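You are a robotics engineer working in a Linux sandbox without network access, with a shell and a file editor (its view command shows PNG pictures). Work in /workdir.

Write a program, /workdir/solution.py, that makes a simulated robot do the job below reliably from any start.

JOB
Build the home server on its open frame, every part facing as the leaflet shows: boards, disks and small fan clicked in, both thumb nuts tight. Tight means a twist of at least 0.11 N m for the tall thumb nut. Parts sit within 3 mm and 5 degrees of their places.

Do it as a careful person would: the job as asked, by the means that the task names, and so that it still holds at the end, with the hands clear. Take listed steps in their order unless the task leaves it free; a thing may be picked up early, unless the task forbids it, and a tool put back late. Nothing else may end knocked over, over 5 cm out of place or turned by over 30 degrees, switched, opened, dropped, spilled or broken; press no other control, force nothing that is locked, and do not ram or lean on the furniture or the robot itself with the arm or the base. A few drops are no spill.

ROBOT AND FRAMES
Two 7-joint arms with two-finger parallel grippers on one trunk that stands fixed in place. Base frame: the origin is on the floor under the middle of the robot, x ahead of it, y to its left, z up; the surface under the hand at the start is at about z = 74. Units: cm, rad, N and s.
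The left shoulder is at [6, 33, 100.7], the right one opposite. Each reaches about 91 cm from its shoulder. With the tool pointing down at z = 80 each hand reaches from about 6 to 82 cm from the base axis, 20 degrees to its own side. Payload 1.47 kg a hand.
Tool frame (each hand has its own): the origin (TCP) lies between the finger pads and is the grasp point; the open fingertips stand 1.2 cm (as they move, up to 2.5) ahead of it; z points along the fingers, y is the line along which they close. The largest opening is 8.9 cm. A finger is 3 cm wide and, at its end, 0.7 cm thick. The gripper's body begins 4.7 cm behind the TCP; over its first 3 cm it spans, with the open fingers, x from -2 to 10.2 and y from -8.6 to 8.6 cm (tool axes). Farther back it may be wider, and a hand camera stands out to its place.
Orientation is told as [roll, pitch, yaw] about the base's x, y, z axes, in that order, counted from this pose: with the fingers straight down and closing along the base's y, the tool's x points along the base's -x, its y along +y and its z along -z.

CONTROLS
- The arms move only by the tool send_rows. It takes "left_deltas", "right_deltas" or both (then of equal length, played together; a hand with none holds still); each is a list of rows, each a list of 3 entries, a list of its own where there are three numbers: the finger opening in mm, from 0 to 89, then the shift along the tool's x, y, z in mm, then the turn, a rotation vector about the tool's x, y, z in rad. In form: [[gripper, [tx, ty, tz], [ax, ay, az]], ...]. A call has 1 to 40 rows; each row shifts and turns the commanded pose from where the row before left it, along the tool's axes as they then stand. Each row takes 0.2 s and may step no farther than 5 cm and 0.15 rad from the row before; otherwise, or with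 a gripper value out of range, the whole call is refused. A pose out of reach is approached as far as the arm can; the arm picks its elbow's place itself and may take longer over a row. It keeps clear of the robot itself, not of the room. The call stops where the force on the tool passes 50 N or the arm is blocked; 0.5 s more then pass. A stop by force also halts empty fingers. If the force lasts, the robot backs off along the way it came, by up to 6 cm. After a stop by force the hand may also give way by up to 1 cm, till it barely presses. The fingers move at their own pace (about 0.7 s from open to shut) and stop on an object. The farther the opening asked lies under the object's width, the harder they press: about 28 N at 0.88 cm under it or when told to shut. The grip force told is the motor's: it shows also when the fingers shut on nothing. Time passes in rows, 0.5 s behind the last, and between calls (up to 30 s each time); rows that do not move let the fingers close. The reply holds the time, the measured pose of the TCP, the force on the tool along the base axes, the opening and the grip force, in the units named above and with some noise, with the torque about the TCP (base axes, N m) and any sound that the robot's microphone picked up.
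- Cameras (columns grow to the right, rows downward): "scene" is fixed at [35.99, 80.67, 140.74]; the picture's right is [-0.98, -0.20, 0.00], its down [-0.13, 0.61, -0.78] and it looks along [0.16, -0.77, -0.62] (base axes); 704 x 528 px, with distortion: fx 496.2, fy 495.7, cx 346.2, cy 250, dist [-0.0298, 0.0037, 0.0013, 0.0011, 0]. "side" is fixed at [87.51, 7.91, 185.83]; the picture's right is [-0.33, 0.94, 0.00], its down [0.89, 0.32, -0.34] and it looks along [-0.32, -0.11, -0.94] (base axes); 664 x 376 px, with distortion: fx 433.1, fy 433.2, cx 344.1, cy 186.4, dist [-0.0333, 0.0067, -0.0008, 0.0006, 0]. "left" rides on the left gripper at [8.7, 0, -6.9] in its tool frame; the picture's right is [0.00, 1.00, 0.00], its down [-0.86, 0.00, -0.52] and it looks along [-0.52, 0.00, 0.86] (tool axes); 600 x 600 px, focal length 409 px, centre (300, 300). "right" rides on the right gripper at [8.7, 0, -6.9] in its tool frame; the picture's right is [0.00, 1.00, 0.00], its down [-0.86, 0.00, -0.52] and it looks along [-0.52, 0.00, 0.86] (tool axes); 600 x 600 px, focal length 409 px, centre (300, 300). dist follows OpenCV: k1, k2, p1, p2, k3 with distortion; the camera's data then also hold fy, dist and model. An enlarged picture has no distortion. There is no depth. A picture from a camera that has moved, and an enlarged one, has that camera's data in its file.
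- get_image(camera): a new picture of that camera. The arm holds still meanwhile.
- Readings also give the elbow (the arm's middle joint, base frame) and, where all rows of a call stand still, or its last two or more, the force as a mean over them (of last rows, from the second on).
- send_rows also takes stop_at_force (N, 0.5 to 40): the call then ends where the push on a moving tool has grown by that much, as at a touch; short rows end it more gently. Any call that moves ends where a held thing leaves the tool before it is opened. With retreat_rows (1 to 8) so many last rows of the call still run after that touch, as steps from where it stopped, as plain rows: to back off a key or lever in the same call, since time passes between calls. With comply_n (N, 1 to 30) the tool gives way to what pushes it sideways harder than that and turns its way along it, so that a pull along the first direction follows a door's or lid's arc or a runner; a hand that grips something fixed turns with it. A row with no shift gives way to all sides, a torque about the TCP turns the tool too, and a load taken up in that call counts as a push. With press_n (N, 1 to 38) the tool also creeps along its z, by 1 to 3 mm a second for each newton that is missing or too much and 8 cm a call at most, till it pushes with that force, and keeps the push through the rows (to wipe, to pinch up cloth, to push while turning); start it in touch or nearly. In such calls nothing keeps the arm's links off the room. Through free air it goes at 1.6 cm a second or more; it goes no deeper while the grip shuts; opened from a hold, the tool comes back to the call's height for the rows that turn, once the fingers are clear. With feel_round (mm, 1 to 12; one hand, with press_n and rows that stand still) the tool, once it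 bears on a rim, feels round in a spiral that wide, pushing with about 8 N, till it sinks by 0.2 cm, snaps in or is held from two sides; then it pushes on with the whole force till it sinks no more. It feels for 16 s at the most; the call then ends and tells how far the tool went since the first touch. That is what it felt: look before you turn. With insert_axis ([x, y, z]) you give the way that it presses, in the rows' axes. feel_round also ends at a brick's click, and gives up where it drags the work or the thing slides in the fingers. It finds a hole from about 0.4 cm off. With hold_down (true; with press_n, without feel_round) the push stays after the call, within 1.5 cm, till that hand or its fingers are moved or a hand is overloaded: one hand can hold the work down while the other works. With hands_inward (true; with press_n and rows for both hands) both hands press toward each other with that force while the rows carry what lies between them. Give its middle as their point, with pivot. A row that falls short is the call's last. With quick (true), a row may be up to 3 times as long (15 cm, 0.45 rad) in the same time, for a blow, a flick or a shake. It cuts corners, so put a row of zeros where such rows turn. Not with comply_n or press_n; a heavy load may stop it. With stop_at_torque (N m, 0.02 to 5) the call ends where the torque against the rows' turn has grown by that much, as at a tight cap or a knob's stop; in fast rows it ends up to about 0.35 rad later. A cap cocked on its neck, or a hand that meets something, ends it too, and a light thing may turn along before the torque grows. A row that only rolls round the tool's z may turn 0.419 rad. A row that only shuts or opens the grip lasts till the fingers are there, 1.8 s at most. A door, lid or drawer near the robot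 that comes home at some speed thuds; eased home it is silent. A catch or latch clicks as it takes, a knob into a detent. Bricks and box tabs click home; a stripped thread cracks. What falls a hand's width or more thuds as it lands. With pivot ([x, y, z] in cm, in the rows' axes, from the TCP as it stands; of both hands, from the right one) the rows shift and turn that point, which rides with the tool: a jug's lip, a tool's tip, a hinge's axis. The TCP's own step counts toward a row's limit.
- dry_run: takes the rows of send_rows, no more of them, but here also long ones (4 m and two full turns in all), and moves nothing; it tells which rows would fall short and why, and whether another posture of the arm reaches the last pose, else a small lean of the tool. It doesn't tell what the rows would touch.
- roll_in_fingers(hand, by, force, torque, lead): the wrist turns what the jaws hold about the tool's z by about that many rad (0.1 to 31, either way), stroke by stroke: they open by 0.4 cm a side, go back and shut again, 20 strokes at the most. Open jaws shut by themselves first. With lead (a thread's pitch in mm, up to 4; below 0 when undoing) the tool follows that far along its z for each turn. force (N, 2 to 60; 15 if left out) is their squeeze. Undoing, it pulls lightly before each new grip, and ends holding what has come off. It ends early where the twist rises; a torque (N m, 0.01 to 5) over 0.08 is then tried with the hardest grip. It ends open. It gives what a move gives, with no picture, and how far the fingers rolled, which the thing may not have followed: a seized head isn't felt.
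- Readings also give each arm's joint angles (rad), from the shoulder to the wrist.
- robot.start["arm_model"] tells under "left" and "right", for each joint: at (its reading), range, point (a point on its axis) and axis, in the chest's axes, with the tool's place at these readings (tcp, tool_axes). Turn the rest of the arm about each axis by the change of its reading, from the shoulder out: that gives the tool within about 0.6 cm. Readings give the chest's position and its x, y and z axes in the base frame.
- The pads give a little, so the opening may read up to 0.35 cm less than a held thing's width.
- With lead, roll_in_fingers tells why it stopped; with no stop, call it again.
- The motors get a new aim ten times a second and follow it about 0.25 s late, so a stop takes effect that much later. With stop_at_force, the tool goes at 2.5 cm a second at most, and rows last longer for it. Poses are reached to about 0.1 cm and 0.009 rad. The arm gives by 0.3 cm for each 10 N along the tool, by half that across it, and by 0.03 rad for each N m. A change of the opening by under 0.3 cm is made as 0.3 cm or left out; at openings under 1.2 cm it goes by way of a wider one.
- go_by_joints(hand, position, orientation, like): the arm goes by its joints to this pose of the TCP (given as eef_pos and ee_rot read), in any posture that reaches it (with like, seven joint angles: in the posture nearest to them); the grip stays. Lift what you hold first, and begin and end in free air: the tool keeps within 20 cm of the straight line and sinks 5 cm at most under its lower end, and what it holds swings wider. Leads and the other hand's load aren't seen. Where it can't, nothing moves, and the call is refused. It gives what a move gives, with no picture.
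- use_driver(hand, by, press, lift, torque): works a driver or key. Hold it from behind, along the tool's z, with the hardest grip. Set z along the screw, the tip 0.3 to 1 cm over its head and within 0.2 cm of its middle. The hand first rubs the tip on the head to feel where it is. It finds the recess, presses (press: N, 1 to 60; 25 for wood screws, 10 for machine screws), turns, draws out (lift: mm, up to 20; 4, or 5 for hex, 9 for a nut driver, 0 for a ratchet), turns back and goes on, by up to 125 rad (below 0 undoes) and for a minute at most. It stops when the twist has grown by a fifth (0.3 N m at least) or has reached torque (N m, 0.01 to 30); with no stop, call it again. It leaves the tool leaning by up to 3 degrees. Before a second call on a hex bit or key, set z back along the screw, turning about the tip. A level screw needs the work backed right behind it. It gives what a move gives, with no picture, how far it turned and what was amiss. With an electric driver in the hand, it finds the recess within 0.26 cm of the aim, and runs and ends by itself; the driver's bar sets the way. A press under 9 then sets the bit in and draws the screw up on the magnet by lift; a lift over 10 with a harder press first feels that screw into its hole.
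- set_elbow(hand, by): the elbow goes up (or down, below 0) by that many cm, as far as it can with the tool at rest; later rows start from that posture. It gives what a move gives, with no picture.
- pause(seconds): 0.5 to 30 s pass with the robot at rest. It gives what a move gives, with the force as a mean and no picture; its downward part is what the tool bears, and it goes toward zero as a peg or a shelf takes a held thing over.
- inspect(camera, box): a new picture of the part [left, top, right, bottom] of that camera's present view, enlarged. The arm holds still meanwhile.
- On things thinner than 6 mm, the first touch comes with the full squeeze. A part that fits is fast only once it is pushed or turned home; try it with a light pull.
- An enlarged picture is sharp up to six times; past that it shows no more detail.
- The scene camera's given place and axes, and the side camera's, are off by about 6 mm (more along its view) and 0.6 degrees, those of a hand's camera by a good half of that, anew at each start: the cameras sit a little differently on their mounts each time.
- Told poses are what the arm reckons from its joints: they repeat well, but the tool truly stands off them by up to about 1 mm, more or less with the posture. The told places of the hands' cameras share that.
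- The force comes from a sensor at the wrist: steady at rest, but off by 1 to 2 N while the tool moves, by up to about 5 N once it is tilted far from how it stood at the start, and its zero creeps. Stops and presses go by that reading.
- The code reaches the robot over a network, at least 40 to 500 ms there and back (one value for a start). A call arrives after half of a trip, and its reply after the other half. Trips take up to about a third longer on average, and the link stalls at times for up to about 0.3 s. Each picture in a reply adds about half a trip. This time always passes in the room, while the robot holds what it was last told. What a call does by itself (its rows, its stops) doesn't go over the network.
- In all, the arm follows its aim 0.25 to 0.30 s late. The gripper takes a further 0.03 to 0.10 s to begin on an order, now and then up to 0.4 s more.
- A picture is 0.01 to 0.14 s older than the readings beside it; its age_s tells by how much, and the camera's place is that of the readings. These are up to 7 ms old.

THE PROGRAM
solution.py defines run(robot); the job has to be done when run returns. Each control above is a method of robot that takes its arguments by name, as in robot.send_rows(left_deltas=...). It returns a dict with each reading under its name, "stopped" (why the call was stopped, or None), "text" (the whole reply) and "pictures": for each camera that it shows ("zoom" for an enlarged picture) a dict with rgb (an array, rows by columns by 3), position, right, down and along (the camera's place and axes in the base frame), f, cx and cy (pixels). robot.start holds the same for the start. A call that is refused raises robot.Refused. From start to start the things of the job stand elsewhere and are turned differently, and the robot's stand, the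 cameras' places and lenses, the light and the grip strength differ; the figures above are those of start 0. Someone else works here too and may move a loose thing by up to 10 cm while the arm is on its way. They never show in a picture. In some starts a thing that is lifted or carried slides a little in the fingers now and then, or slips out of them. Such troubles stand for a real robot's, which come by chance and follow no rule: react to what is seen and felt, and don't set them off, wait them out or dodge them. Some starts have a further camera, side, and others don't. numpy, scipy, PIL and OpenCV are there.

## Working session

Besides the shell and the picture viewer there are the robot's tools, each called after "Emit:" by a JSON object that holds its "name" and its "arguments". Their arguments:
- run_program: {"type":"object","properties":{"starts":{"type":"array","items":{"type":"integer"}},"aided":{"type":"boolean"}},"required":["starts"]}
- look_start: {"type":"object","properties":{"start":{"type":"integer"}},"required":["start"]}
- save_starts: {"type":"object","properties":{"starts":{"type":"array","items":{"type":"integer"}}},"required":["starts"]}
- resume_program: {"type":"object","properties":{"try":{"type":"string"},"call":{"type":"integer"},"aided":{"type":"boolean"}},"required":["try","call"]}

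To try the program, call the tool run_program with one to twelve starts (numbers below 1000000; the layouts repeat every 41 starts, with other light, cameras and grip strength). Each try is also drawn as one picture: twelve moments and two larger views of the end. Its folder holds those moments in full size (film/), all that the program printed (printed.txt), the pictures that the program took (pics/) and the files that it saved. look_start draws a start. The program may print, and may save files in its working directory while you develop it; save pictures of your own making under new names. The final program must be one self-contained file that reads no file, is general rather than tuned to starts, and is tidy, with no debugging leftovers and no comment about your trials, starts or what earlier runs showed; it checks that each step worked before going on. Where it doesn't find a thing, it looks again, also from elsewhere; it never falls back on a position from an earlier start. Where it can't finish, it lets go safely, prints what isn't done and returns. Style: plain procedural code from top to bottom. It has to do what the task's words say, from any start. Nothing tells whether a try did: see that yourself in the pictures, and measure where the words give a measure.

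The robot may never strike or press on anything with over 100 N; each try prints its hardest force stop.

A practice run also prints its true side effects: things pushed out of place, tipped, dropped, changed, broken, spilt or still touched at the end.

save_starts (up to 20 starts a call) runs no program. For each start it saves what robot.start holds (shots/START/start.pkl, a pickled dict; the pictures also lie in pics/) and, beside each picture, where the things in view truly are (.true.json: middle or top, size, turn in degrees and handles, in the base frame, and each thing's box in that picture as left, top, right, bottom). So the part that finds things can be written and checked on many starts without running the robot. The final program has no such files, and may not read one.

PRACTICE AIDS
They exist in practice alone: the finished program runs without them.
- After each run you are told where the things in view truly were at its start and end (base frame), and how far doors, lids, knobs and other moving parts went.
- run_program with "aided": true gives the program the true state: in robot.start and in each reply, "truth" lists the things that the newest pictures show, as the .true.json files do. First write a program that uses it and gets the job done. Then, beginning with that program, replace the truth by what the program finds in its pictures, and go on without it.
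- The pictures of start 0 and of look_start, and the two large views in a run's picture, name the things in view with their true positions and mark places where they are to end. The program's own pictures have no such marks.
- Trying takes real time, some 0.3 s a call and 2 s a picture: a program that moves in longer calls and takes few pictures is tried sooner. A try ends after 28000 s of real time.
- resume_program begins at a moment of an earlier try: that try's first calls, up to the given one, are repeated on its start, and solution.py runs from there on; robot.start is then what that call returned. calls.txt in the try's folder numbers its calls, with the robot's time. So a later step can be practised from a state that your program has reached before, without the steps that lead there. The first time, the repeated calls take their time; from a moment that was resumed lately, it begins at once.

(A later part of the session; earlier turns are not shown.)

View /workdir/view/a.png

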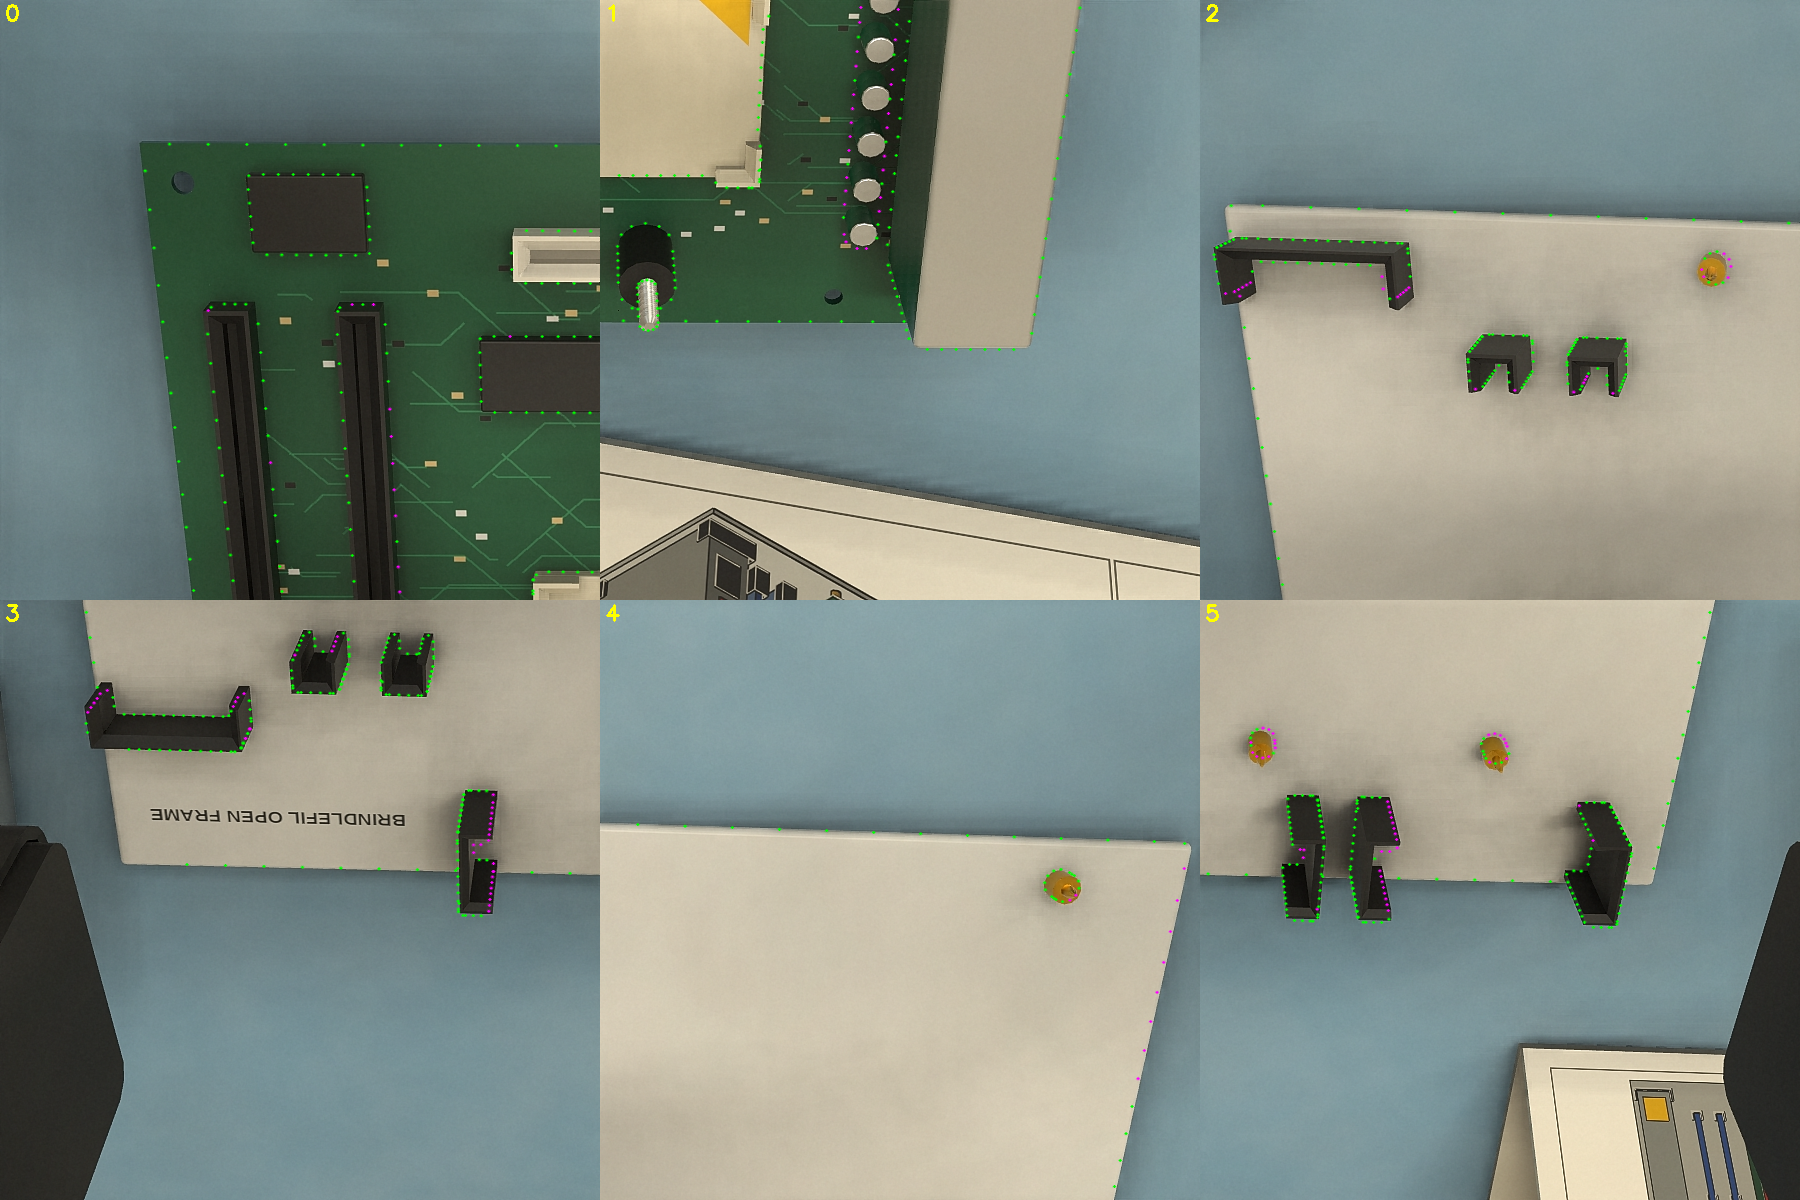

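```bash
cd /workdir && ls && ls src dev runs && cat src/10_geometry.py
```

```text
dev
pics
runs
shots
solution.py
src
start0
view
dev:
base.py
lib.py
load.py
mm.py
mont.py
refine.py
t1.py
tab.py
tri.py

runs:
002_start1
004_start0
005_start0
006_start0
007_start0
008_start1
009_start1
009_start2
009_start20
010_start1
010_start2
010_start9

src:
10_geometry.py
20_models.py
30_fit.py
import time

import cv2
import numpy as np
from scipy.spatial.transform import Rotation

# ---------------------------------------------------------------- geometry
# Lengths are in cm. A pose is a 4 x 4 matrix.

TABLE = 74.0
UP = np.array([0.0, 0.0, 1.0])


def unit(v):
    return v / np.maximum(np.linalg.norm(v, axis=-1, keepdims=True), 1e-9)


def pose(position=(0, 0, 0), axes=None):
    T = np.eye(4)
    T[:3, 3] = position
    if axes is not None:
        T[:3, :3] = axes
    return T


def shift(x, y, z):
    return pose((x, y, z))


def turn(x, y, z):
    """The pose that only turns, by this rotation vector."""
    return pose(axes=cv2.Rodrigues(np.array([x, y, z], float))[0])


def inverse(T):
    return pose(-T[:3, :3].T @ T[:3, 3], T[:3, :3].T)


def apply(T, points):
    return np.asarray(points, float) @ T[:3, :3].T + T[:3, 3]


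def rotation_vector(T):
    return Rotation.from_matrix(T[:3, :3]).as_rotvec()


def difference(A, B):
    """Distance and angle between two poses."""
    cosine = (np.sum(A[:3, :3] * B[:3, :3]) - 1) / 2
    return np.linalg.norm(A[:3, 3] - B[:3, 3]), np.arccos(np.clip(cosine, -1, 1))


def blend(A, B, share):
    step = turn(*share * rotation_vector(inverse(A) @ B))
    return pose(A[:3, 3] + share * (B[:3, 3] - A[:3, 3]), (A @ step)[:3, :3])


def raised(T, height):
    return shift(0, 0, height) @ T


def wrapped(angle):
    return (angle + np.pi) % (2 * np.pi) - np.pi
```

```bash
cd /workdir && cat src/20_models.py src/30_fit.py
```

```text
# ---------------------------------------------------------------- the shapes of the things
# Each thing is a set of boxes and upright cylinders. Its axes are those that it has in the
# finished server: x to the right and y to the back in the leaflet's view from above.

COLOURS = {
    'table': (100, 125, 145), 'white': (190, 190, 190), 'black': (42, 42, 42), 'green': (42, 88, 58),
    'teal': (30, 100, 105), 'red': (160, 42, 40), 'blue': (42, 65, 135), 'copper': (140, 70, 30),
    'yellow': (205, 160, 40), 'brass': (150, 105, 30), 'cream': (190, 185, 165), 'grey': (135, 135, 135),
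    'pink': (200, 125, 145), 'metal': (150, 150, 150), 'unknown': (128, 128, 128),
}
MATERIALS = list(COLOURS)
METAL, UNKNOWN = MATERIALS.index('metal'), MATERIALS.index('unknown')
LOG_COLOURS = np.log(np.array(list(COLOURS.values()), float))


def box(material, x, y, z, bevel=0.0):
    """Each of x, y is a (from, to) range or a half width."""
    x, y = [(-a, a) if np.isscalar(a) else sorted(a) for a in (x, y)]
    return [(MATERIALS.index(material), (x[0], y[0], z[0]), (x[1], y[1], z[1]), False, bevel)]


def cylinder(material, x, y, radius, z):
    return [(MATERIALS.index(material), (x - radius, y - radius, z[0]), (x + radius, y + radius, z[1]), True, 0.0)]


def guides(x, y, half_x, half_y, z, cheek, wall=0.3):
    """Two U-shaped guides that take the ends of a part; the halves are their outer measures."""
    solids = []
    for end in (-1, 1):
        for side in (-1, 1):
            if half_x > half_y:
                solids += box('black', (x + end * half_x, x + end * (half_x - cheek)),
                              (y + side * half_y, y + side * (half_y - wall)), z)
            else:
                solids += box('black', (x + side * half_x, x + side * (half_x - wall)),
                              (y + end * half_y, y + end * (half_y - cheek)), z)
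        if half_x > half_y:
            solids += box('black', (x + end * half_x, x + end * (half_x - wall)), (y - half_y, y + half_y), z)
        else:
            solids += box('black', (x - half_x, x + half_x), (y + end * half_y, y + end * (half_y - wall)), z)
    return solids


def edge_samples(solids, spacing):
    """Points along all edges: place, direction, both face normals, rounding radius and solid."""
    rows = []
    for index, (_, low, high, is_round, bevel) in enumerate(solids):
        low, high = np.array(low, float), np.array(high, float)
        middle, half = (low + high) / 2, (high - low) / 2

        def along(axis):
            reach = half[axis] - bevel - 0.1
            count = int(min(2 * reach / spacing + 1, 24)) if reach > 0 else 0
            return [np.eye(3)[axis] * reach * ((2 * k + 1) / count - 1) for k in range(count)]

        if is_round:
            count = int(np.clip(6.3 * half[0] / spacing, 12, 28))
            for angle in np.arange(count) * 2 * np.pi / count:
                out = np.array([np.cos(angle), np.sin(angle), 0])
                for end in (-UP, UP):
                    rows.append(np.r_[middle + half * (out + end), np.cross(UP, out), out, end, 0, index])
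            for step in along(2):
                for way in (-UP, UP):
                    rows.append(np.r_[middle + step, way, np.zeros(6), half[0], index])
            continue
        for axis in range(3):
            for first in np.eye(3)[(axis + 1) % 3] * [[-1], [1]]:
                for second in np.eye(3)[(axis + 2) % 3] * [[-1], [1]]:
                    corner = middle + (half - bevel) * (first + second)
                    rows += [np.r_[corner + step, np.eye(3)[axis], first, second, bevel, index]
                             for step in along(axis)]
    return np.array(rows)


def shape(solids, spacing=None):
    material, low, high, is_round, _ = [np.array(column) for column in zip(*solids)]
    return dict(material=material, low=low.astype(float), high=high.astype(float), round=is_round,
                middle=(low.min(0) + high.max(0)) / 2, half=(high.max(0) - low.min(0)) / 2,
                edges=edge_samples(solids, spacing) if spacing else None)


BOARD_HOLES = [(-7.8, -7.8), (7.8, -7.8), (-5.0, 7.8), (2.8, 7.8)]
BOARD_AT = (-5.1, -2.25, 1.1)
STUDS = [(-0.8, -2.1), (-0.8, 6.5)]


def frame_solids():
    solids = box('white', 16.5, 11.25, (0, 0.5), 0.12)
    for x, y in BOARD_HOLES:
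        solids += cylinder('brass', x + BOARD_AT[0], y + BOARD_AT[1], 0.4, (0.5, BOARD_AT[2]))
    for x in (-10.05, 0.05):
        solids += guides(x, 9.4, 4.35, 1.6, (0.5, 3.2), 1.0)
    for x in (6.05, 8.8):
        solids += guides(x, -2.5, 0.7, 5.35, (0.5, 2.7), 1.0)
    return solids + guides(13.9, -2.5, 2.4, 7.9, (0.5, 2.2), 1.2)


def board_solids():
    solids = box('green', 8.5, 8.5, (0, 0.16)) + box('metal', (-8.5, -6.1), (-4.45, 6.8), (0.16, 3.4), 0.08)
    solids += box('cream', (-3.1, 1.5), (-0.1, 4.5), (0.16, 0.46))
    for x in (-3.15, 1.55):
        for y in (-0.15, 4.55):
            inward_x, inward_y = np.sign(-0.8 - x), np.sign(2.2 - y)
            solids += box('cream', (x, x + 0.9 * inward_x), (y, y + 0.3 * inward_y), (0.46, 0.86))
            solids += box('cream', (x, x + 0.3 * inward_x), (y, y + 0.9 * inward_y), (0.46, 0.86))
    for x in (4.7, 7.1):
        solids += box('black', (x - 0.4, x + 0.4), (-5.6, 8.0), (0.16, 0.86))
    solids += box('cream', (-4.85, 1.85), (-7.0, -6.2), (0.16, 0.86))
    solids += box('black', (-5.0, 2.5), (-5.0, -3.6), (0.16, 0.5)) + box('black', (4.5, 6.6), (-8.0, -6.6), (0.16, 0.45))
    for x, y in STUDS:
        solids += cylinder('black', x, y, 0.6, (0.16, 1.7)) + cylinder('metal', x, y, 0.2, (1.7, 2.9))
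    return solids + box('unknown', (-5.7, -5.1), (-2.3, 6.0), (0.16, 0.95))


SHAPES = {
    'frame': shape(frame_solids(), 0.35),
    'board': shape(board_solids(), 0.3),
    'processor': shape(box('green', 2.0, 2.0, (0, 0.2)) + box('metal', 1.9, 1.9, (0.2, 0.7), 0.08), 0.15),
    'memory': shape(box('red', 0.35, 6.65, (0.6, 3.4), 0.08) + box('brass', 0.08, 6.5, (0, 0.6)), 0.15),
    'cooler': shape(box('copper', 2.75, 2.5, (0.8, 3.2)) + box('metal', 0.8, 5.1, (0.6, 0.8))
                    + box('unknown', 1.8, 1.8, (0, 0.6)) + box('black', (2.5, 2.8), 1.5, (3.2, 3.6))
                    + box('black', (-2.8, -2.5), 1.5, (3.2, 3.6)) + cylinder('unknown', 0, -4.3, 0.25, (0.8, 0.801))
                    + cylinder('unknown', 0, 4.3, 0.25, (0.8, 0.801)), 0.15),
    'nut': shape(cylinder('metal', 0, 0, 0.7, (0, 0.2)) + cylinder('metal', 0, 0, 0.42, (0.2, 2.8))
                 + cylinder('metal', 0, 0, 0.8, (2.8, 4.2)), 0.1),
    'small fan': shape(box('black', 2.5, 2.5, (0, 1.4)), 0.15),
    'card': shape(box('teal', 4.4, 0.08, (0.7, 5.5)) + box('brass', 2.95, 0.08, (0, 0.7))
                  + box('black', (-1.75, 2.35), 0.55, (2.2, 5.35)) + box('metal', (-4.4, -2.8), 0.7, (2.4, 4.0))
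                  + box('metal', (-4.55, -4.4), 0.9, (1.0, 6.6)), 0.15),
    'disk': shape(box('blue', 0.35, 5.0, (0, 7.0), 0.1), 0.2),
    'power supply': shape(box('grey', 2.0, 7.5, (0, 8.15), 0.12) + box('yellow', 1.4, (-6.9, -4.1), (8.15, 8.16)), 0.2),
    'large fan': shape(box('black', 4.0, 1.25, (0, 8.0)), 0.2),
    'holder': shape(box('black', 10.0, 7.5, (0, 0.6), 0.12) + box('black', 0.45, 2.8, (0.6, 2.0))
                    + sum((guides(x, 0, 0.7, 7.0, (0.6, 2.4), 1.4) for x in (-8.4, -4.2)), [])
                    + sum((guides(x, 0, 0.7, 5.35, (0.6, 2.4), 1.4) for x in (4.2, 8.4)), []), 0.4),
}


def fingertip(opening):
    """How far the fingertips stand ahead of the TCP: they swing on a parallelogram."""
    return np.sqrt(5.5 ** 2 - (opening / 2 - 0.9) ** 2) - 3.0


def hand_shape(opening, swell=0.0):
    tip, inner = fingertip(opening), opening / 2
    solids = (box('unknown', 2.7, 5.1, (-8.0, -4.7)) + box('unknown', (-5.7, 3.8), 5.4, (-17.0, -8.0))
              + box('unknown', (7.3, 11.0), 1.6, (-9.8, -6.3)) + box('unknown', (3.8, 7.3), 0.8, (-12.5, -7.8)))
    for side in (-1, 1):
        for width, start, thick, z in [(1.6, 0, 0.7, (tip - 1.0, tip)), (1.6, 0, 1.3, (tip - 4.0, tip - 1.0)),
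                                       (1.6, 0.2, 3.2, (tip - 5.4, tip - 4.0)),
                                       (1.2, 0.2, min(5.3, 8.6 - inner), (-8.0, tip - 5.4))]:
            solids += box('unknown', width + swell, (side * (inner + start - swell), side * (inner + thick + swell)),
                          (z[0], z[1] + swell))
    return shape(solids)


def thing(kind, T=None, own_shape=None):
    return dict(kind=kind, shape=own_shape or SHAPES[kind], T=T)


def middle_of(item):
    return apply(item['T'], item['shape']['middle'])


# ---------------------------------------------------------------- fitting a shape to a picture's edges

def project(view, points):
    """Pixel columns and rows, and depth, of points in the base frame."""
    local = apply(inverse(view['T']), points)
    depth = np.maximum(local[..., 2], 0.5)
    return local[..., :2] / depth[..., None] * view['f'] + view['centre'], depth


def slab_hits(origin, rays, low, high):
    """Where rays enter and leave boxes, for each axis."""
    safe = np.where(np.abs(rays) < 1e-9, 1e-9, rays)[:, None]
    a, b = (low - origin) / safe, (high - origin) / safe
    return np.minimum(a, b), np.maximum(a, b)


def cast(origin, rays, things):
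    """Distance, material and owner (index, -1 for the table) of what each ray meets first."""
    distance = np.where(rays[:, 2] < -1e-3, (TABLE - origin[2]) / np.minimum(rays[:, 2], -1e-3), 1e3)
    material = np.where(distance < 150, 0, UNKNOWN)
    owner = np.full(len(rays), -1)
    for index, item in enumerate(things):
        form, start = item['shape'], apply(inverse(item['T']), origin)
        local = rays @ item['T'][:3, :3]
        enter, leave = slab_hits(start, local, form['middle'] - form['half'], form['middle'] + form['half'])
        near = np.flatnonzero(enter.max(2)[:, 0] < leave.min(2)[:, 0])
        if not len(near):
            continue
        local = local[near]
        enter, leave = slab_hits(start, local, form['low'], form['high'])
        enter, leave = enter.max(2), leave.min(2)
        for k in np.flatnonzero(form['round']):
            offset = start[:2] - (form['low'][k, :2] + form['high'][k, :2]) / 2
            radius = (form['high'][k, 0] - form['low'][k, 0]) / 2
            square = np.maximum(np.sum(local[:, :2] ** 2, 1), 1e-9)
            closest = -(local[:, :2] @ offset) / square
            chord = closest ** 2 - (offset @ offset - radius ** 2) / square
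            chord = np.where(chord > 0, np.sqrt(np.abs(chord)), -1.0)
            enter[:, k] = np.maximum(enter[:, k], closest - chord)
            leave[:, k] = np.minimum(leave[:, k], closest + chord)
        enter = np.where((enter < leave) & (enter > 1.5), enter, np.inf)
        first = enter.argmin(1)
        reach = enter[np.arange(len(near)), first]
        nearer = reach < distance[near]
        near = near[nearer]
        distance[near], material[near], owner[near] = reach[nearer], form['material'][first[nearer]], index
    return distance, material, owner


def outline(view, item, others):
    """The points of a thing where the picture should show a change of colour."""
    T, samples, eye = item['T'], item['shape']['edges'], view['T'][:3, 3]
    rays = unit(samples[:, :3] - apply(inverse(T), eye))
    first, second = np.sum(rays * samples[:, 6:9], 1), np.sum(rays * samples[:, 9:12], 1)
    keep = (first * second <= 0) & (np.abs(np.sum(rays * samples[:, 3:6], 1)) < 0.97)
    samples, rays = samples[keep], rays[keep]
    out = unit(np.cross(samples[:, 3:6], rays))
    out *= np.where(np.sum(out * (samples[:, 6:9] + samples[:, 9:12]), 1) < 0, -1, 1)[:, None]
    points, out = apply(T, samples[:, :3] + samples[:, 12:13] * out), out @ T[:3, :3].T
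    pixels, depth = project(view, points)
    keep = np.all((pixels > 6) & (pixels < np.array(view['log'].shape[1::-1]) - 6), 1) & (depth > 2)
    samples, points, out, pixels, depth = samples[keep], points[keep], out[keep], pixels[keep], depth[keep]
    beside = out * (np.maximum(1.5 * depth / view['f'], 0.05) + 0.45 * samples[:, 12] * samples[:, 6:9].any(1))[:, None]
    things = [item] + [other for other in others if other is not item] + view['hands']
    inner = cast(eye, unit(points - beside - eye), things)
    outer = cast(eye, unit(points + beside - eye), things)
    distance, own = np.linalg.norm(points - eye, axis=1), item['shape']['material'][samples[:, 13].astype(int)]
    keep = ((inner[2] == 0) & (inner[1] == own) & (inner[0] > distance - 1.0) & (outer[1] != own)
            & (outer[0] > distance - 0.5) & (outer[1] != UNKNOWN))
    ray = unit(points - eye)
    across = (project(view, points + 0.01 * out)[0] - pixels) / 0.01
    tangent = unit(project(view, points + 0.01 * np.cross(out, ray))[0] - pixels)
    normal = tangent[:, ::-1] * [1, -1]
    scale = np.sum(across * normal, 1)
    found = dict(points=points, out=out, pixels=pixels, normal=normal * np.sign(scale)[:, None], scale=np.abs(scale),
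                 inside=own, outside=outer[1], samples=samples)
    return {key: value[keep] for key, value in found.items()}


def opponent(log_colour):
    """Two colour differences, and brightness at a low weight, as shading changes it most."""
    red, green, blue = np.moveaxis(log_colour, -1, 0)
    return np.stack([(red - green) * 0.71, (red + green - 2 * blue) * 0.41, (red + green + blue) * 0.17], -1)


def find_edges(view, line, reach):
    """Offsets (cm, outward) and strengths of the fitting colour changes near each outline point."""
    step = np.maximum(reach * line['scale'] / 12, 0.7)
    blur = float(np.round(0.6 * np.median(step), 1))
    image = cv2.GaussianBlur(view['log'], (0, 0), blur) if blur > 0.5 else view['log']
    offsets = np.arange(-14, 15) * step[:, None]
    profile = 0
    for aside in (-2, -1, 0, 1, 2):
        base = line['pixels'] - 0.5 + aside * np.minimum(step, 1.5)[:, None] * line['normal'][:, ::-1] * [1, -1]
        where = (base[:, None] + offsets[..., None] * line['normal'][:, None]).astype(np.float32)
        profile = profile + cv2.remap(image, where, None, cv2.INTER_LINEAR, borderMode=cv2.BORDER_REPLICATE) / 5
    change = opponent(profile[:, :-2] - profile[:, 2:])
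    expected = unit(opponent(LOG_COLOURS[line['inside']] - LOG_COLOURS[line['outside']]))
    size = np.linalg.norm(change, axis=2)
    agreement = np.sum(change * expected[:, None], 2) / np.maximum(size, 1e-6)
    shiny = (line['inside'] >= METAL) | (line['outside'] >= METAL)
    gate = np.where(shiny[:, None], 0.8, np.clip((agreement - 0.1) / 0.6, 0, 1))
    level = np.linalg.norm(np.exp(profile[:, :-2] / 2) - np.exp(profile[:, 2:] / 2), axis=2)
    before, peak, after = level[:, :-2], level[:, 1:-1], level[:, 2:]
    between = np.clip((before - after) / np.minimum(2 * (before - 2 * peak + after), -1e-6), -0.5, 0.5)
    strength = (size * gate)[:, 1:-1] * (peak >= before) * (peak > after)
    strength = strength ** 2 / (strength ** 2 + (0.03 + 0.4 * strength.max(1, keepdims=True)) ** 2)
    return (offsets[:, 2:-2] + between * step[:, None]) / line['scale'][:, None], strength ** 2


def pose_change(step, about):
    """The small motion (shift, rotation vector) in the axes of the pose 'about', as a base-frame pose."""
    return about @ pose(step[:3], turn(*step[3:])[:3, :3]) @ inverse(about)


def motion_rows(line, about):
    """How each outline point moves outward under a small motion in the axes of 'about'."""
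    lever = np.cross(line['points'] - about[:3, 3], line['out'])
    return np.hstack([line['out'] @ about[:3, :3], lever @ about[:3, :3]])


def solve_edges(rows, offsets, strengths, grain, reach, spread, so_far):
    """The motion that brings most outline points onto edges, held back by what is known already."""
    step, prior = np.zeros(rows.shape[1]), 1 / np.square(spread)
    for width in reach * np.array([0.6, 0.45, 0.35, 0.25, 0.2, 0.15]):
        width = np.hypot(width, grain)
        weights = strengths * np.exp(-0.5 * ((offsets - (rows @ step)[:, None]) / width[:, None]) ** 2)
        weights /= (weights.sum(1, keepdims=True) + 0.05) * 6 * width[:, None] ** 2
        information = (rows.T * weights.sum(1)) @ rows + np.diag(prior)
        step = np.linalg.solve(information, rows.T @ (weights * offsets).sum(1) - prior * so_far)
    return step, information


def fit(item, views, others, spread, about=None, reaches=(0.8, 0.4, 0.2, 0.12, 0.1)):
    """Moves a thing onto its edges in the pictures. 'spread' is the doubt about its pose along and
    about the axes of 'about'. Returns the share of its outline that was found."""
    about = pose(middle_of(item)) if about is None else about
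    so_far = np.zeros(6)
    for reach in reaches:
        lines = [(view, outline(view, item, others)) for view in views]
        lines = [(view, line) for view, line in lines if len(line['points']) >= 4]
        item['seen'] = sum(len(line['points']) for _, line in lines)
        if item['seen'] < 12:
            return 0.0
        offsets, strengths = [np.vstack(part) for part in zip(*[find_edges(view, line, reach) for view, line in lines])]
        rows = np.vstack([motion_rows(line, about) for _, line in lines])
        grain = np.concatenate([0.6 / line['scale'] + 0.008 for _, line in lines])
        step, item['information'] = solve_edges(rows, offsets, strengths, grain, reach, spread, so_far)
        so_far += step
        item['T'] = pose_change(step, about) @ item['T']
    close = np.abs(offsets - (rows @ step)[:, None]) < 2 * grain[:, None] + 0.02
    return float(np.mean((strengths * close).max(1) > 0.12))
```

```bash
cd /workdir && cat dev/lib.py dev/refine.py dev/t1.py dev/load.py dev/tab.py dev/mm.py dev/base.py
```

```text
import glob,sys,pickle,json
sys.path.insert(0,'/workdir/dev')
for _f in sorted(glob.glob('/workdir/src/*.py')): exec(compile(open(_f).read(),_f,'exec'))
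from PIL import Image
from load import load
from mont import mont
from tab import truth
np.set_printoptions(precision=3,suppress=True,linewidth=200)
KIND={'open computer frame':'frame','motherboard':'board','processor':'processor','red memory stick':'memory','copper cooler':'cooler','tall thumb nut':'nut','small orange fan':'small fan','network card':'card','blue disk':'disk','power supply':'power supply','large case fan':'large fan','slotted parts holder':'holder'}
def mkview(p,r=None,hand=None):
    R=np.column_stack([p['right'],p['down'],p['along']]); R=Rotation.from_matrix(R).as_matrix()
    v=dict(T=pose(p['position'],R),f=p['f'],centre=np.array([p['cx'],p['cy']]),rgb=p['rgb'],log=np.log(p['rgb'].astype(np.float32)+8),hands=[])
    if r is not None:
        Tt=pose(r[hand+'_eef_pos'],Rotation.from_euler('xyz',r[hand+'_ee_rot']).as_matrix()@np.diag([-1.,1,-1]))
        v['hands']=[thing('hand',Tt,hand_shape(r[hand+'_gripper_width'],0.35))]
    return v
def true_things(s):
    out=[]
    for t in truth(s):
        k=KIND.get(t['name'])
        if not k: continue
        R=turn(0,0,np.radians(t['yaw']))
        if k=='nut' or (k=='card' and t['tilt']>45): R=R@turn(np.pi/2,0,0)
        it=thing(k,R); it['T']=pose(np.array(t['centre'])-R[:3,:3]@it['shape']['middle'],R[:3,:3]); it['truth']=t
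        out.append(it)
    return out
def draw(view,items,others,reach=0.1,size=None):
    im=view['rgb'].copy()
    for it in items:
        L=outline(view,it,others)
        if len(L['points'])<1: continue
        o,s=find_edges(view,L,reach)
        ok=(s*(np.abs(o)<2*(0.6/L['scale']+0.008)[:,None]+0.02)).max(1)>0.12
        for p,k in zip(L['pixels'],ok):
            cv2.circle(im,(int((p[0]-.5)*16),int((p[1]-.5)*16)),int(14*max(1,im.shape[0]/700)),(0,255,0) if k else (255,0,255),-1,cv2.LINE_AA,4)
    return im
def save(name,ims,cols,w,h=None):
    Image.fromarray(mont(ims,cols,w,h or w)).save(f'/workdir/view/{name}.png')
from lib import *
def bundle(groups,others,iters=(0.5,0.3,0.2,0.1,0.1,0.1),face_sig=0.1,zsig=0.03,show=True,mount=None):
    """groups: list of (item, views, spread). One mount, free faces."""
    allv=list({id(v):v for g in groups for v in g[1]}.values())
    m=np.zeros(6); sofar=[np.zeros(6) for g in groups]
    kinds=sorted({g[0]['kind'] for g in groups}); off={}; n=6+6*len(groups)
    for k in kinds: off[k]=n; n+=6*len(SHAPES[k]['low'])
    faces=np.zeros(n)
    for reach in iters:
        A=[];O=[];S=[];G=[]
        for gi,(it,views,sp) in enumerate(groups):
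            for v in views:
                L=outline(v,it,others)
                if len(L['points'])<4: continue
                o,s=find_edges(v,L,reach); N=len(o)
                a=np.zeros((N,n)); a[:,:6]=-motion_rows(L,v['T']); a[:,6+6*gi:12+6*gi]=motion_rows(L,pose(middle_of(it)))
                outl=L['out']@it['T'][:3,:3]; sm=L['samples']; idx=sm[:,13].astype(int); rnd=it['shape']['round'][idx]
                for i in range(N):
                    b=off[it['kind']]+6*idx[i]
                    if rnd[i]:   # x,y,radius, zlo, zhi
                        a[i,b]=outl[i,0]; a[i,b+1]=outl[i,1]
                        a[i,b+3]=outl[i]@sm[i,6:9] if sm[i,6:9].any() else 1
                        if sm[i,11]: a[i,b+(5 if sm[i,11]>0 else 2)]=outl[i,2]
                    else:
                        for nn in (sm[i,6:9],sm[i,9:12]):
                            ax=np.abs(nn).argmax(); a[i,b+ax+(3 if nn[ax]>0 else 0)]=outl[i,ax]
                A.append(a);O.append(o);S.append(s);G.append(0.6/L['scale']+0.008)
        A=np.vstack(A);O=np.vstack(O);S=np.vstack(S);G=np.concatenate(G)
        spread=np.r_[[.3]*3,[.006]*3,np.concatenate([g[2] for g in groups]),np.full(n-6-6*len(groups),face_sig)]
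        sf=np.r_[m,np.concatenate(sofar),np.zeros(n-6-6*len(groups))]
        O2=O-(A@faces)[:,None]; sf=sf+faces
        x,info=solve_edges(A,O2,S,G,reach,spread,sf)
        m+=x[:6]
        for v in allv: v['T']=v['T']@pose(x[:3],turn(*x[3:6])[:3,:3])
        for gi,g in enumerate(groups):
            st=x[6+6*gi:12+6*gi]; sofar[gi]+=st; g[0]['T']=pose_change(st,pose(middle_of(g[0])))@g[0]['T']
        faces[6+6*len(groups):]+=x[6+6*len(groups):]
    sd=np.sqrt(np.diag(np.linalg.inv(info))); sd2=1/np.sqrt(np.diag(info))
    print('mount',m,'+-',sd[:6])
    for g,s in zip(groups,sofar): print(g[0]['kind'],'moved',s)
    if show:
      for k in kinds:
        f=SHAPES[k]
        for i in range(len(f['low'])):
            d=faces[off[k]+6*i:][:6]; e=sd2[off[k]+6*i:][:6]; lo,hi=f['low'][i],f['high'][i]
            if e.min()>0.03: continue
            fm=lambda v,j: f'{v:.2f}' if e[j]<0.03 else '-'
            if f['round'][i]: c=(lo+hi)/2; print(k,i,MATERIALS[f['material'][i]],'c',fm(c[0]+d[0],0),fm(c[1]+d[1],1),'r',fm((hi[0]-lo[0])/2+d[3],3),'z',fm(lo[2]+d[2],2),fm(hi[2]+d[5],5))
            else: print(k,i,MATERIALS[f['material'][i]],' | '.join(fm(lo[a]+d[a],a)+' '+fm(hi[a]+d[a+3],a+3) for a in range(3)))
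def views_of(run,name):
    return [mkview(t,v['r'],v['hand']) for v in load(run) if v['name'] in name for t in v['tiles']]
from refine import *
W=true_things(1); g=lambda k:[t for t in W if t['kind']==k]
Vm=views_of('009_start1',['mb']); Vf=views_of('009_start1',['frame'])
for v in Vm+Vf: v['T']=v['T']@shift(-0.2,0.3,0)
flat=[1,1,0.03,.002,.002,.05]
t0=time.time()
print(fit(g('board')[0],Vm,W,flat),fit(g('frame')[0],Vf,W,flat),time.time()-t0)
bundle([(g('board')[0],Vm,flat),(g('frame')[0],Vf,flat)],W)
save('a',[(i,draw(v,g('board')+g('frame'),W)) for i,v in enumerate([Vm[0],Vm[3],Vf[0],Vf[1],Vf[2],Vf[3]])],3,600)
import pickle,numpy as np
def load(run):
    V=pickle.load(open(f'/workdir/runs/{run}/views.pkl','rb'))
    out=[];i=0
    while i<len(V):
        j=i
        while j<len(V) and V[j][2]['time']==V[i][2]['time']: j+=1
        g=V[i:j]; n=int(round(len(g)**.5)); p=dict(g[0][3])
        if n>1:
            H=g[0][3]['rgb'].shape[0]
            p['rgb']=np.hstack([np.vstack([g[a*n+b][3]['rgb'] for b in range(n)]) for a in range(n)])
        out.append(dict(name=g[0][0],hand=g[0][1],r=g[0][2],pic=p,tiles=[x[3] for x in g]))
        i=j
    return out
import json,pickle,glob
import numpy as np
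def truth(s):
    T={}
    for f in glob.glob(f'/workdir/shots/{s}/pics/*.true.json'):
        for t in json.load(open(f))['things']:
            T[(t['name'],tuple(t['centre']))]=t
    return list(T.values())
if __name__=='__main__':
  names=['open computer frame','motherboard','power supply','network card','slotted parts holder','processor']
  allk=set();sz={}
  for s in range(30):
    T=truth(s)
    o=f'{s:2d} '
    for n in names:
        for t in T:
            if t['name']==n: o+=f"|{t['centre'][0]:3.0f},{t['centre'][1]:3.0f},{t['yaw']:4.0f}"+(f",{t['tilt']:2d},{t['foot_top_z'][0]}" if n=='motherboard' else '')
    print(o)
    for t in T:
        sz.setdefault(t['name'],set()).add((tuple(t['size']),t['tilt'],t['centre'][2])); allk|=set(t)
  for k,v in sz.items(): print(k,v if k!='motherboard' else '')
  print(allk)
  for n in sz:
    A=np.array([t['centre'][:2]+[t['yaw']] for s in range(30) for t in truth(s) if t['name']==n])
    print(n,len(A),A.min(0),A.max(0))
#!/usr/bin/env python3
# usage: mm.py out cols size [r] files...
import sys,os,numpy as np
sys.path.insert(0,'/workdir/dev')
from mont import mont
from PIL import Image
out,cols,size=sys.argv[1],int(sys.argv[2]),int(sys.argv[3]); fs=sys.argv[4:]
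rot=fs[0]=='r'
if rot: fs=fs[1:]
ims=[]
for f in fs:
    a=np.array(Image.open(f).convert('RGB'))
    if rot: a=a[::-1,::-1]
    ims.append((os.path.basename(f)[:-4],a))
h=int(size*ims[0][1].shape[0]/ims[0][1].shape[1])
Image.fromarray(mont(ims,cols,size,h)).save('/workdir/view/'+out+'.png')
import numpy as np
from scipy.spatial.transform import Rotation as Rot
R0=np.diag([-1.,1,-1])
def tool_R(rpy): return Rot.from_euler('xyz',rpy).as_matrix()@R0
def pose(r,h): return np.array(r[h+'_eef_pos'],float), tool_R(r[h+'_ee_rot'])
def rows_to(p0,Ra,p1,Rb,g,step=4.5,turn=0.14):
    rv=Rot.from_matrix(Ra.T@Rb).as_rotvec()
    n=int(max(1,np.ceil(np.linalg.norm(p1-p0)/step),np.ceil(np.linalg.norm(rv)/turn)))
    rows=[];R=Ra
    for i in range(n):
        rows.append([g,list(R.T@(p1-p0)/n*10),list(rv/n)])
        R=R@Rot.from_rotvec(rv/n).as_matrix()
    return rows
def goto(robot,r,h,p,R,g=89,**k):
    p0,Ra=pose(r,h)
    rows=rows_to(p0,Ra,np.array(p,float),R,g)
    for i in range(0,len(rows),40):
        r=robot.send_rows(**{h+'_deltas':rows[i:i+40]},**k)
    return r
CAM_P=np.array([8.7,0,-6.9])
_a=np.array([-0.5169,0,0.856]);_a/=np.linalg.norm(_a)
CAM_R=np.column_stack([[0,1,0],np.cross(_a,[0,1,0]),_a])
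def look_pose(P,d,yaw,pitch=0.):
    R=Rot.from_euler('z',yaw).as_matrix()@tool_R([0,pitch,0])
    c=np.array(P,float)-d*(R@CAM_R[:,2])
    return c-R@CAM_P,R
def eul(R): return list(Rot.from_matrix(R@R0).as_euler('xyz'))
def jump(robot,r,h,p,R):
    try:
        r=robot.go_by_joints(hand=h,position=list(map(float,p)),orientation=eul(R))
    except robot.Refused as e:
        print('refused',h,np.round(p,1),np.round(eul(R),2),e); return r,False
    return r,True
def zoom(robot,h,size,c=(300,300)):
    return robot.inspect(camera=h,box=[int(c[0]-size/2),int(c[1]-size/2),int(c[0]+size/2),int(c[1]+size/2)])
```

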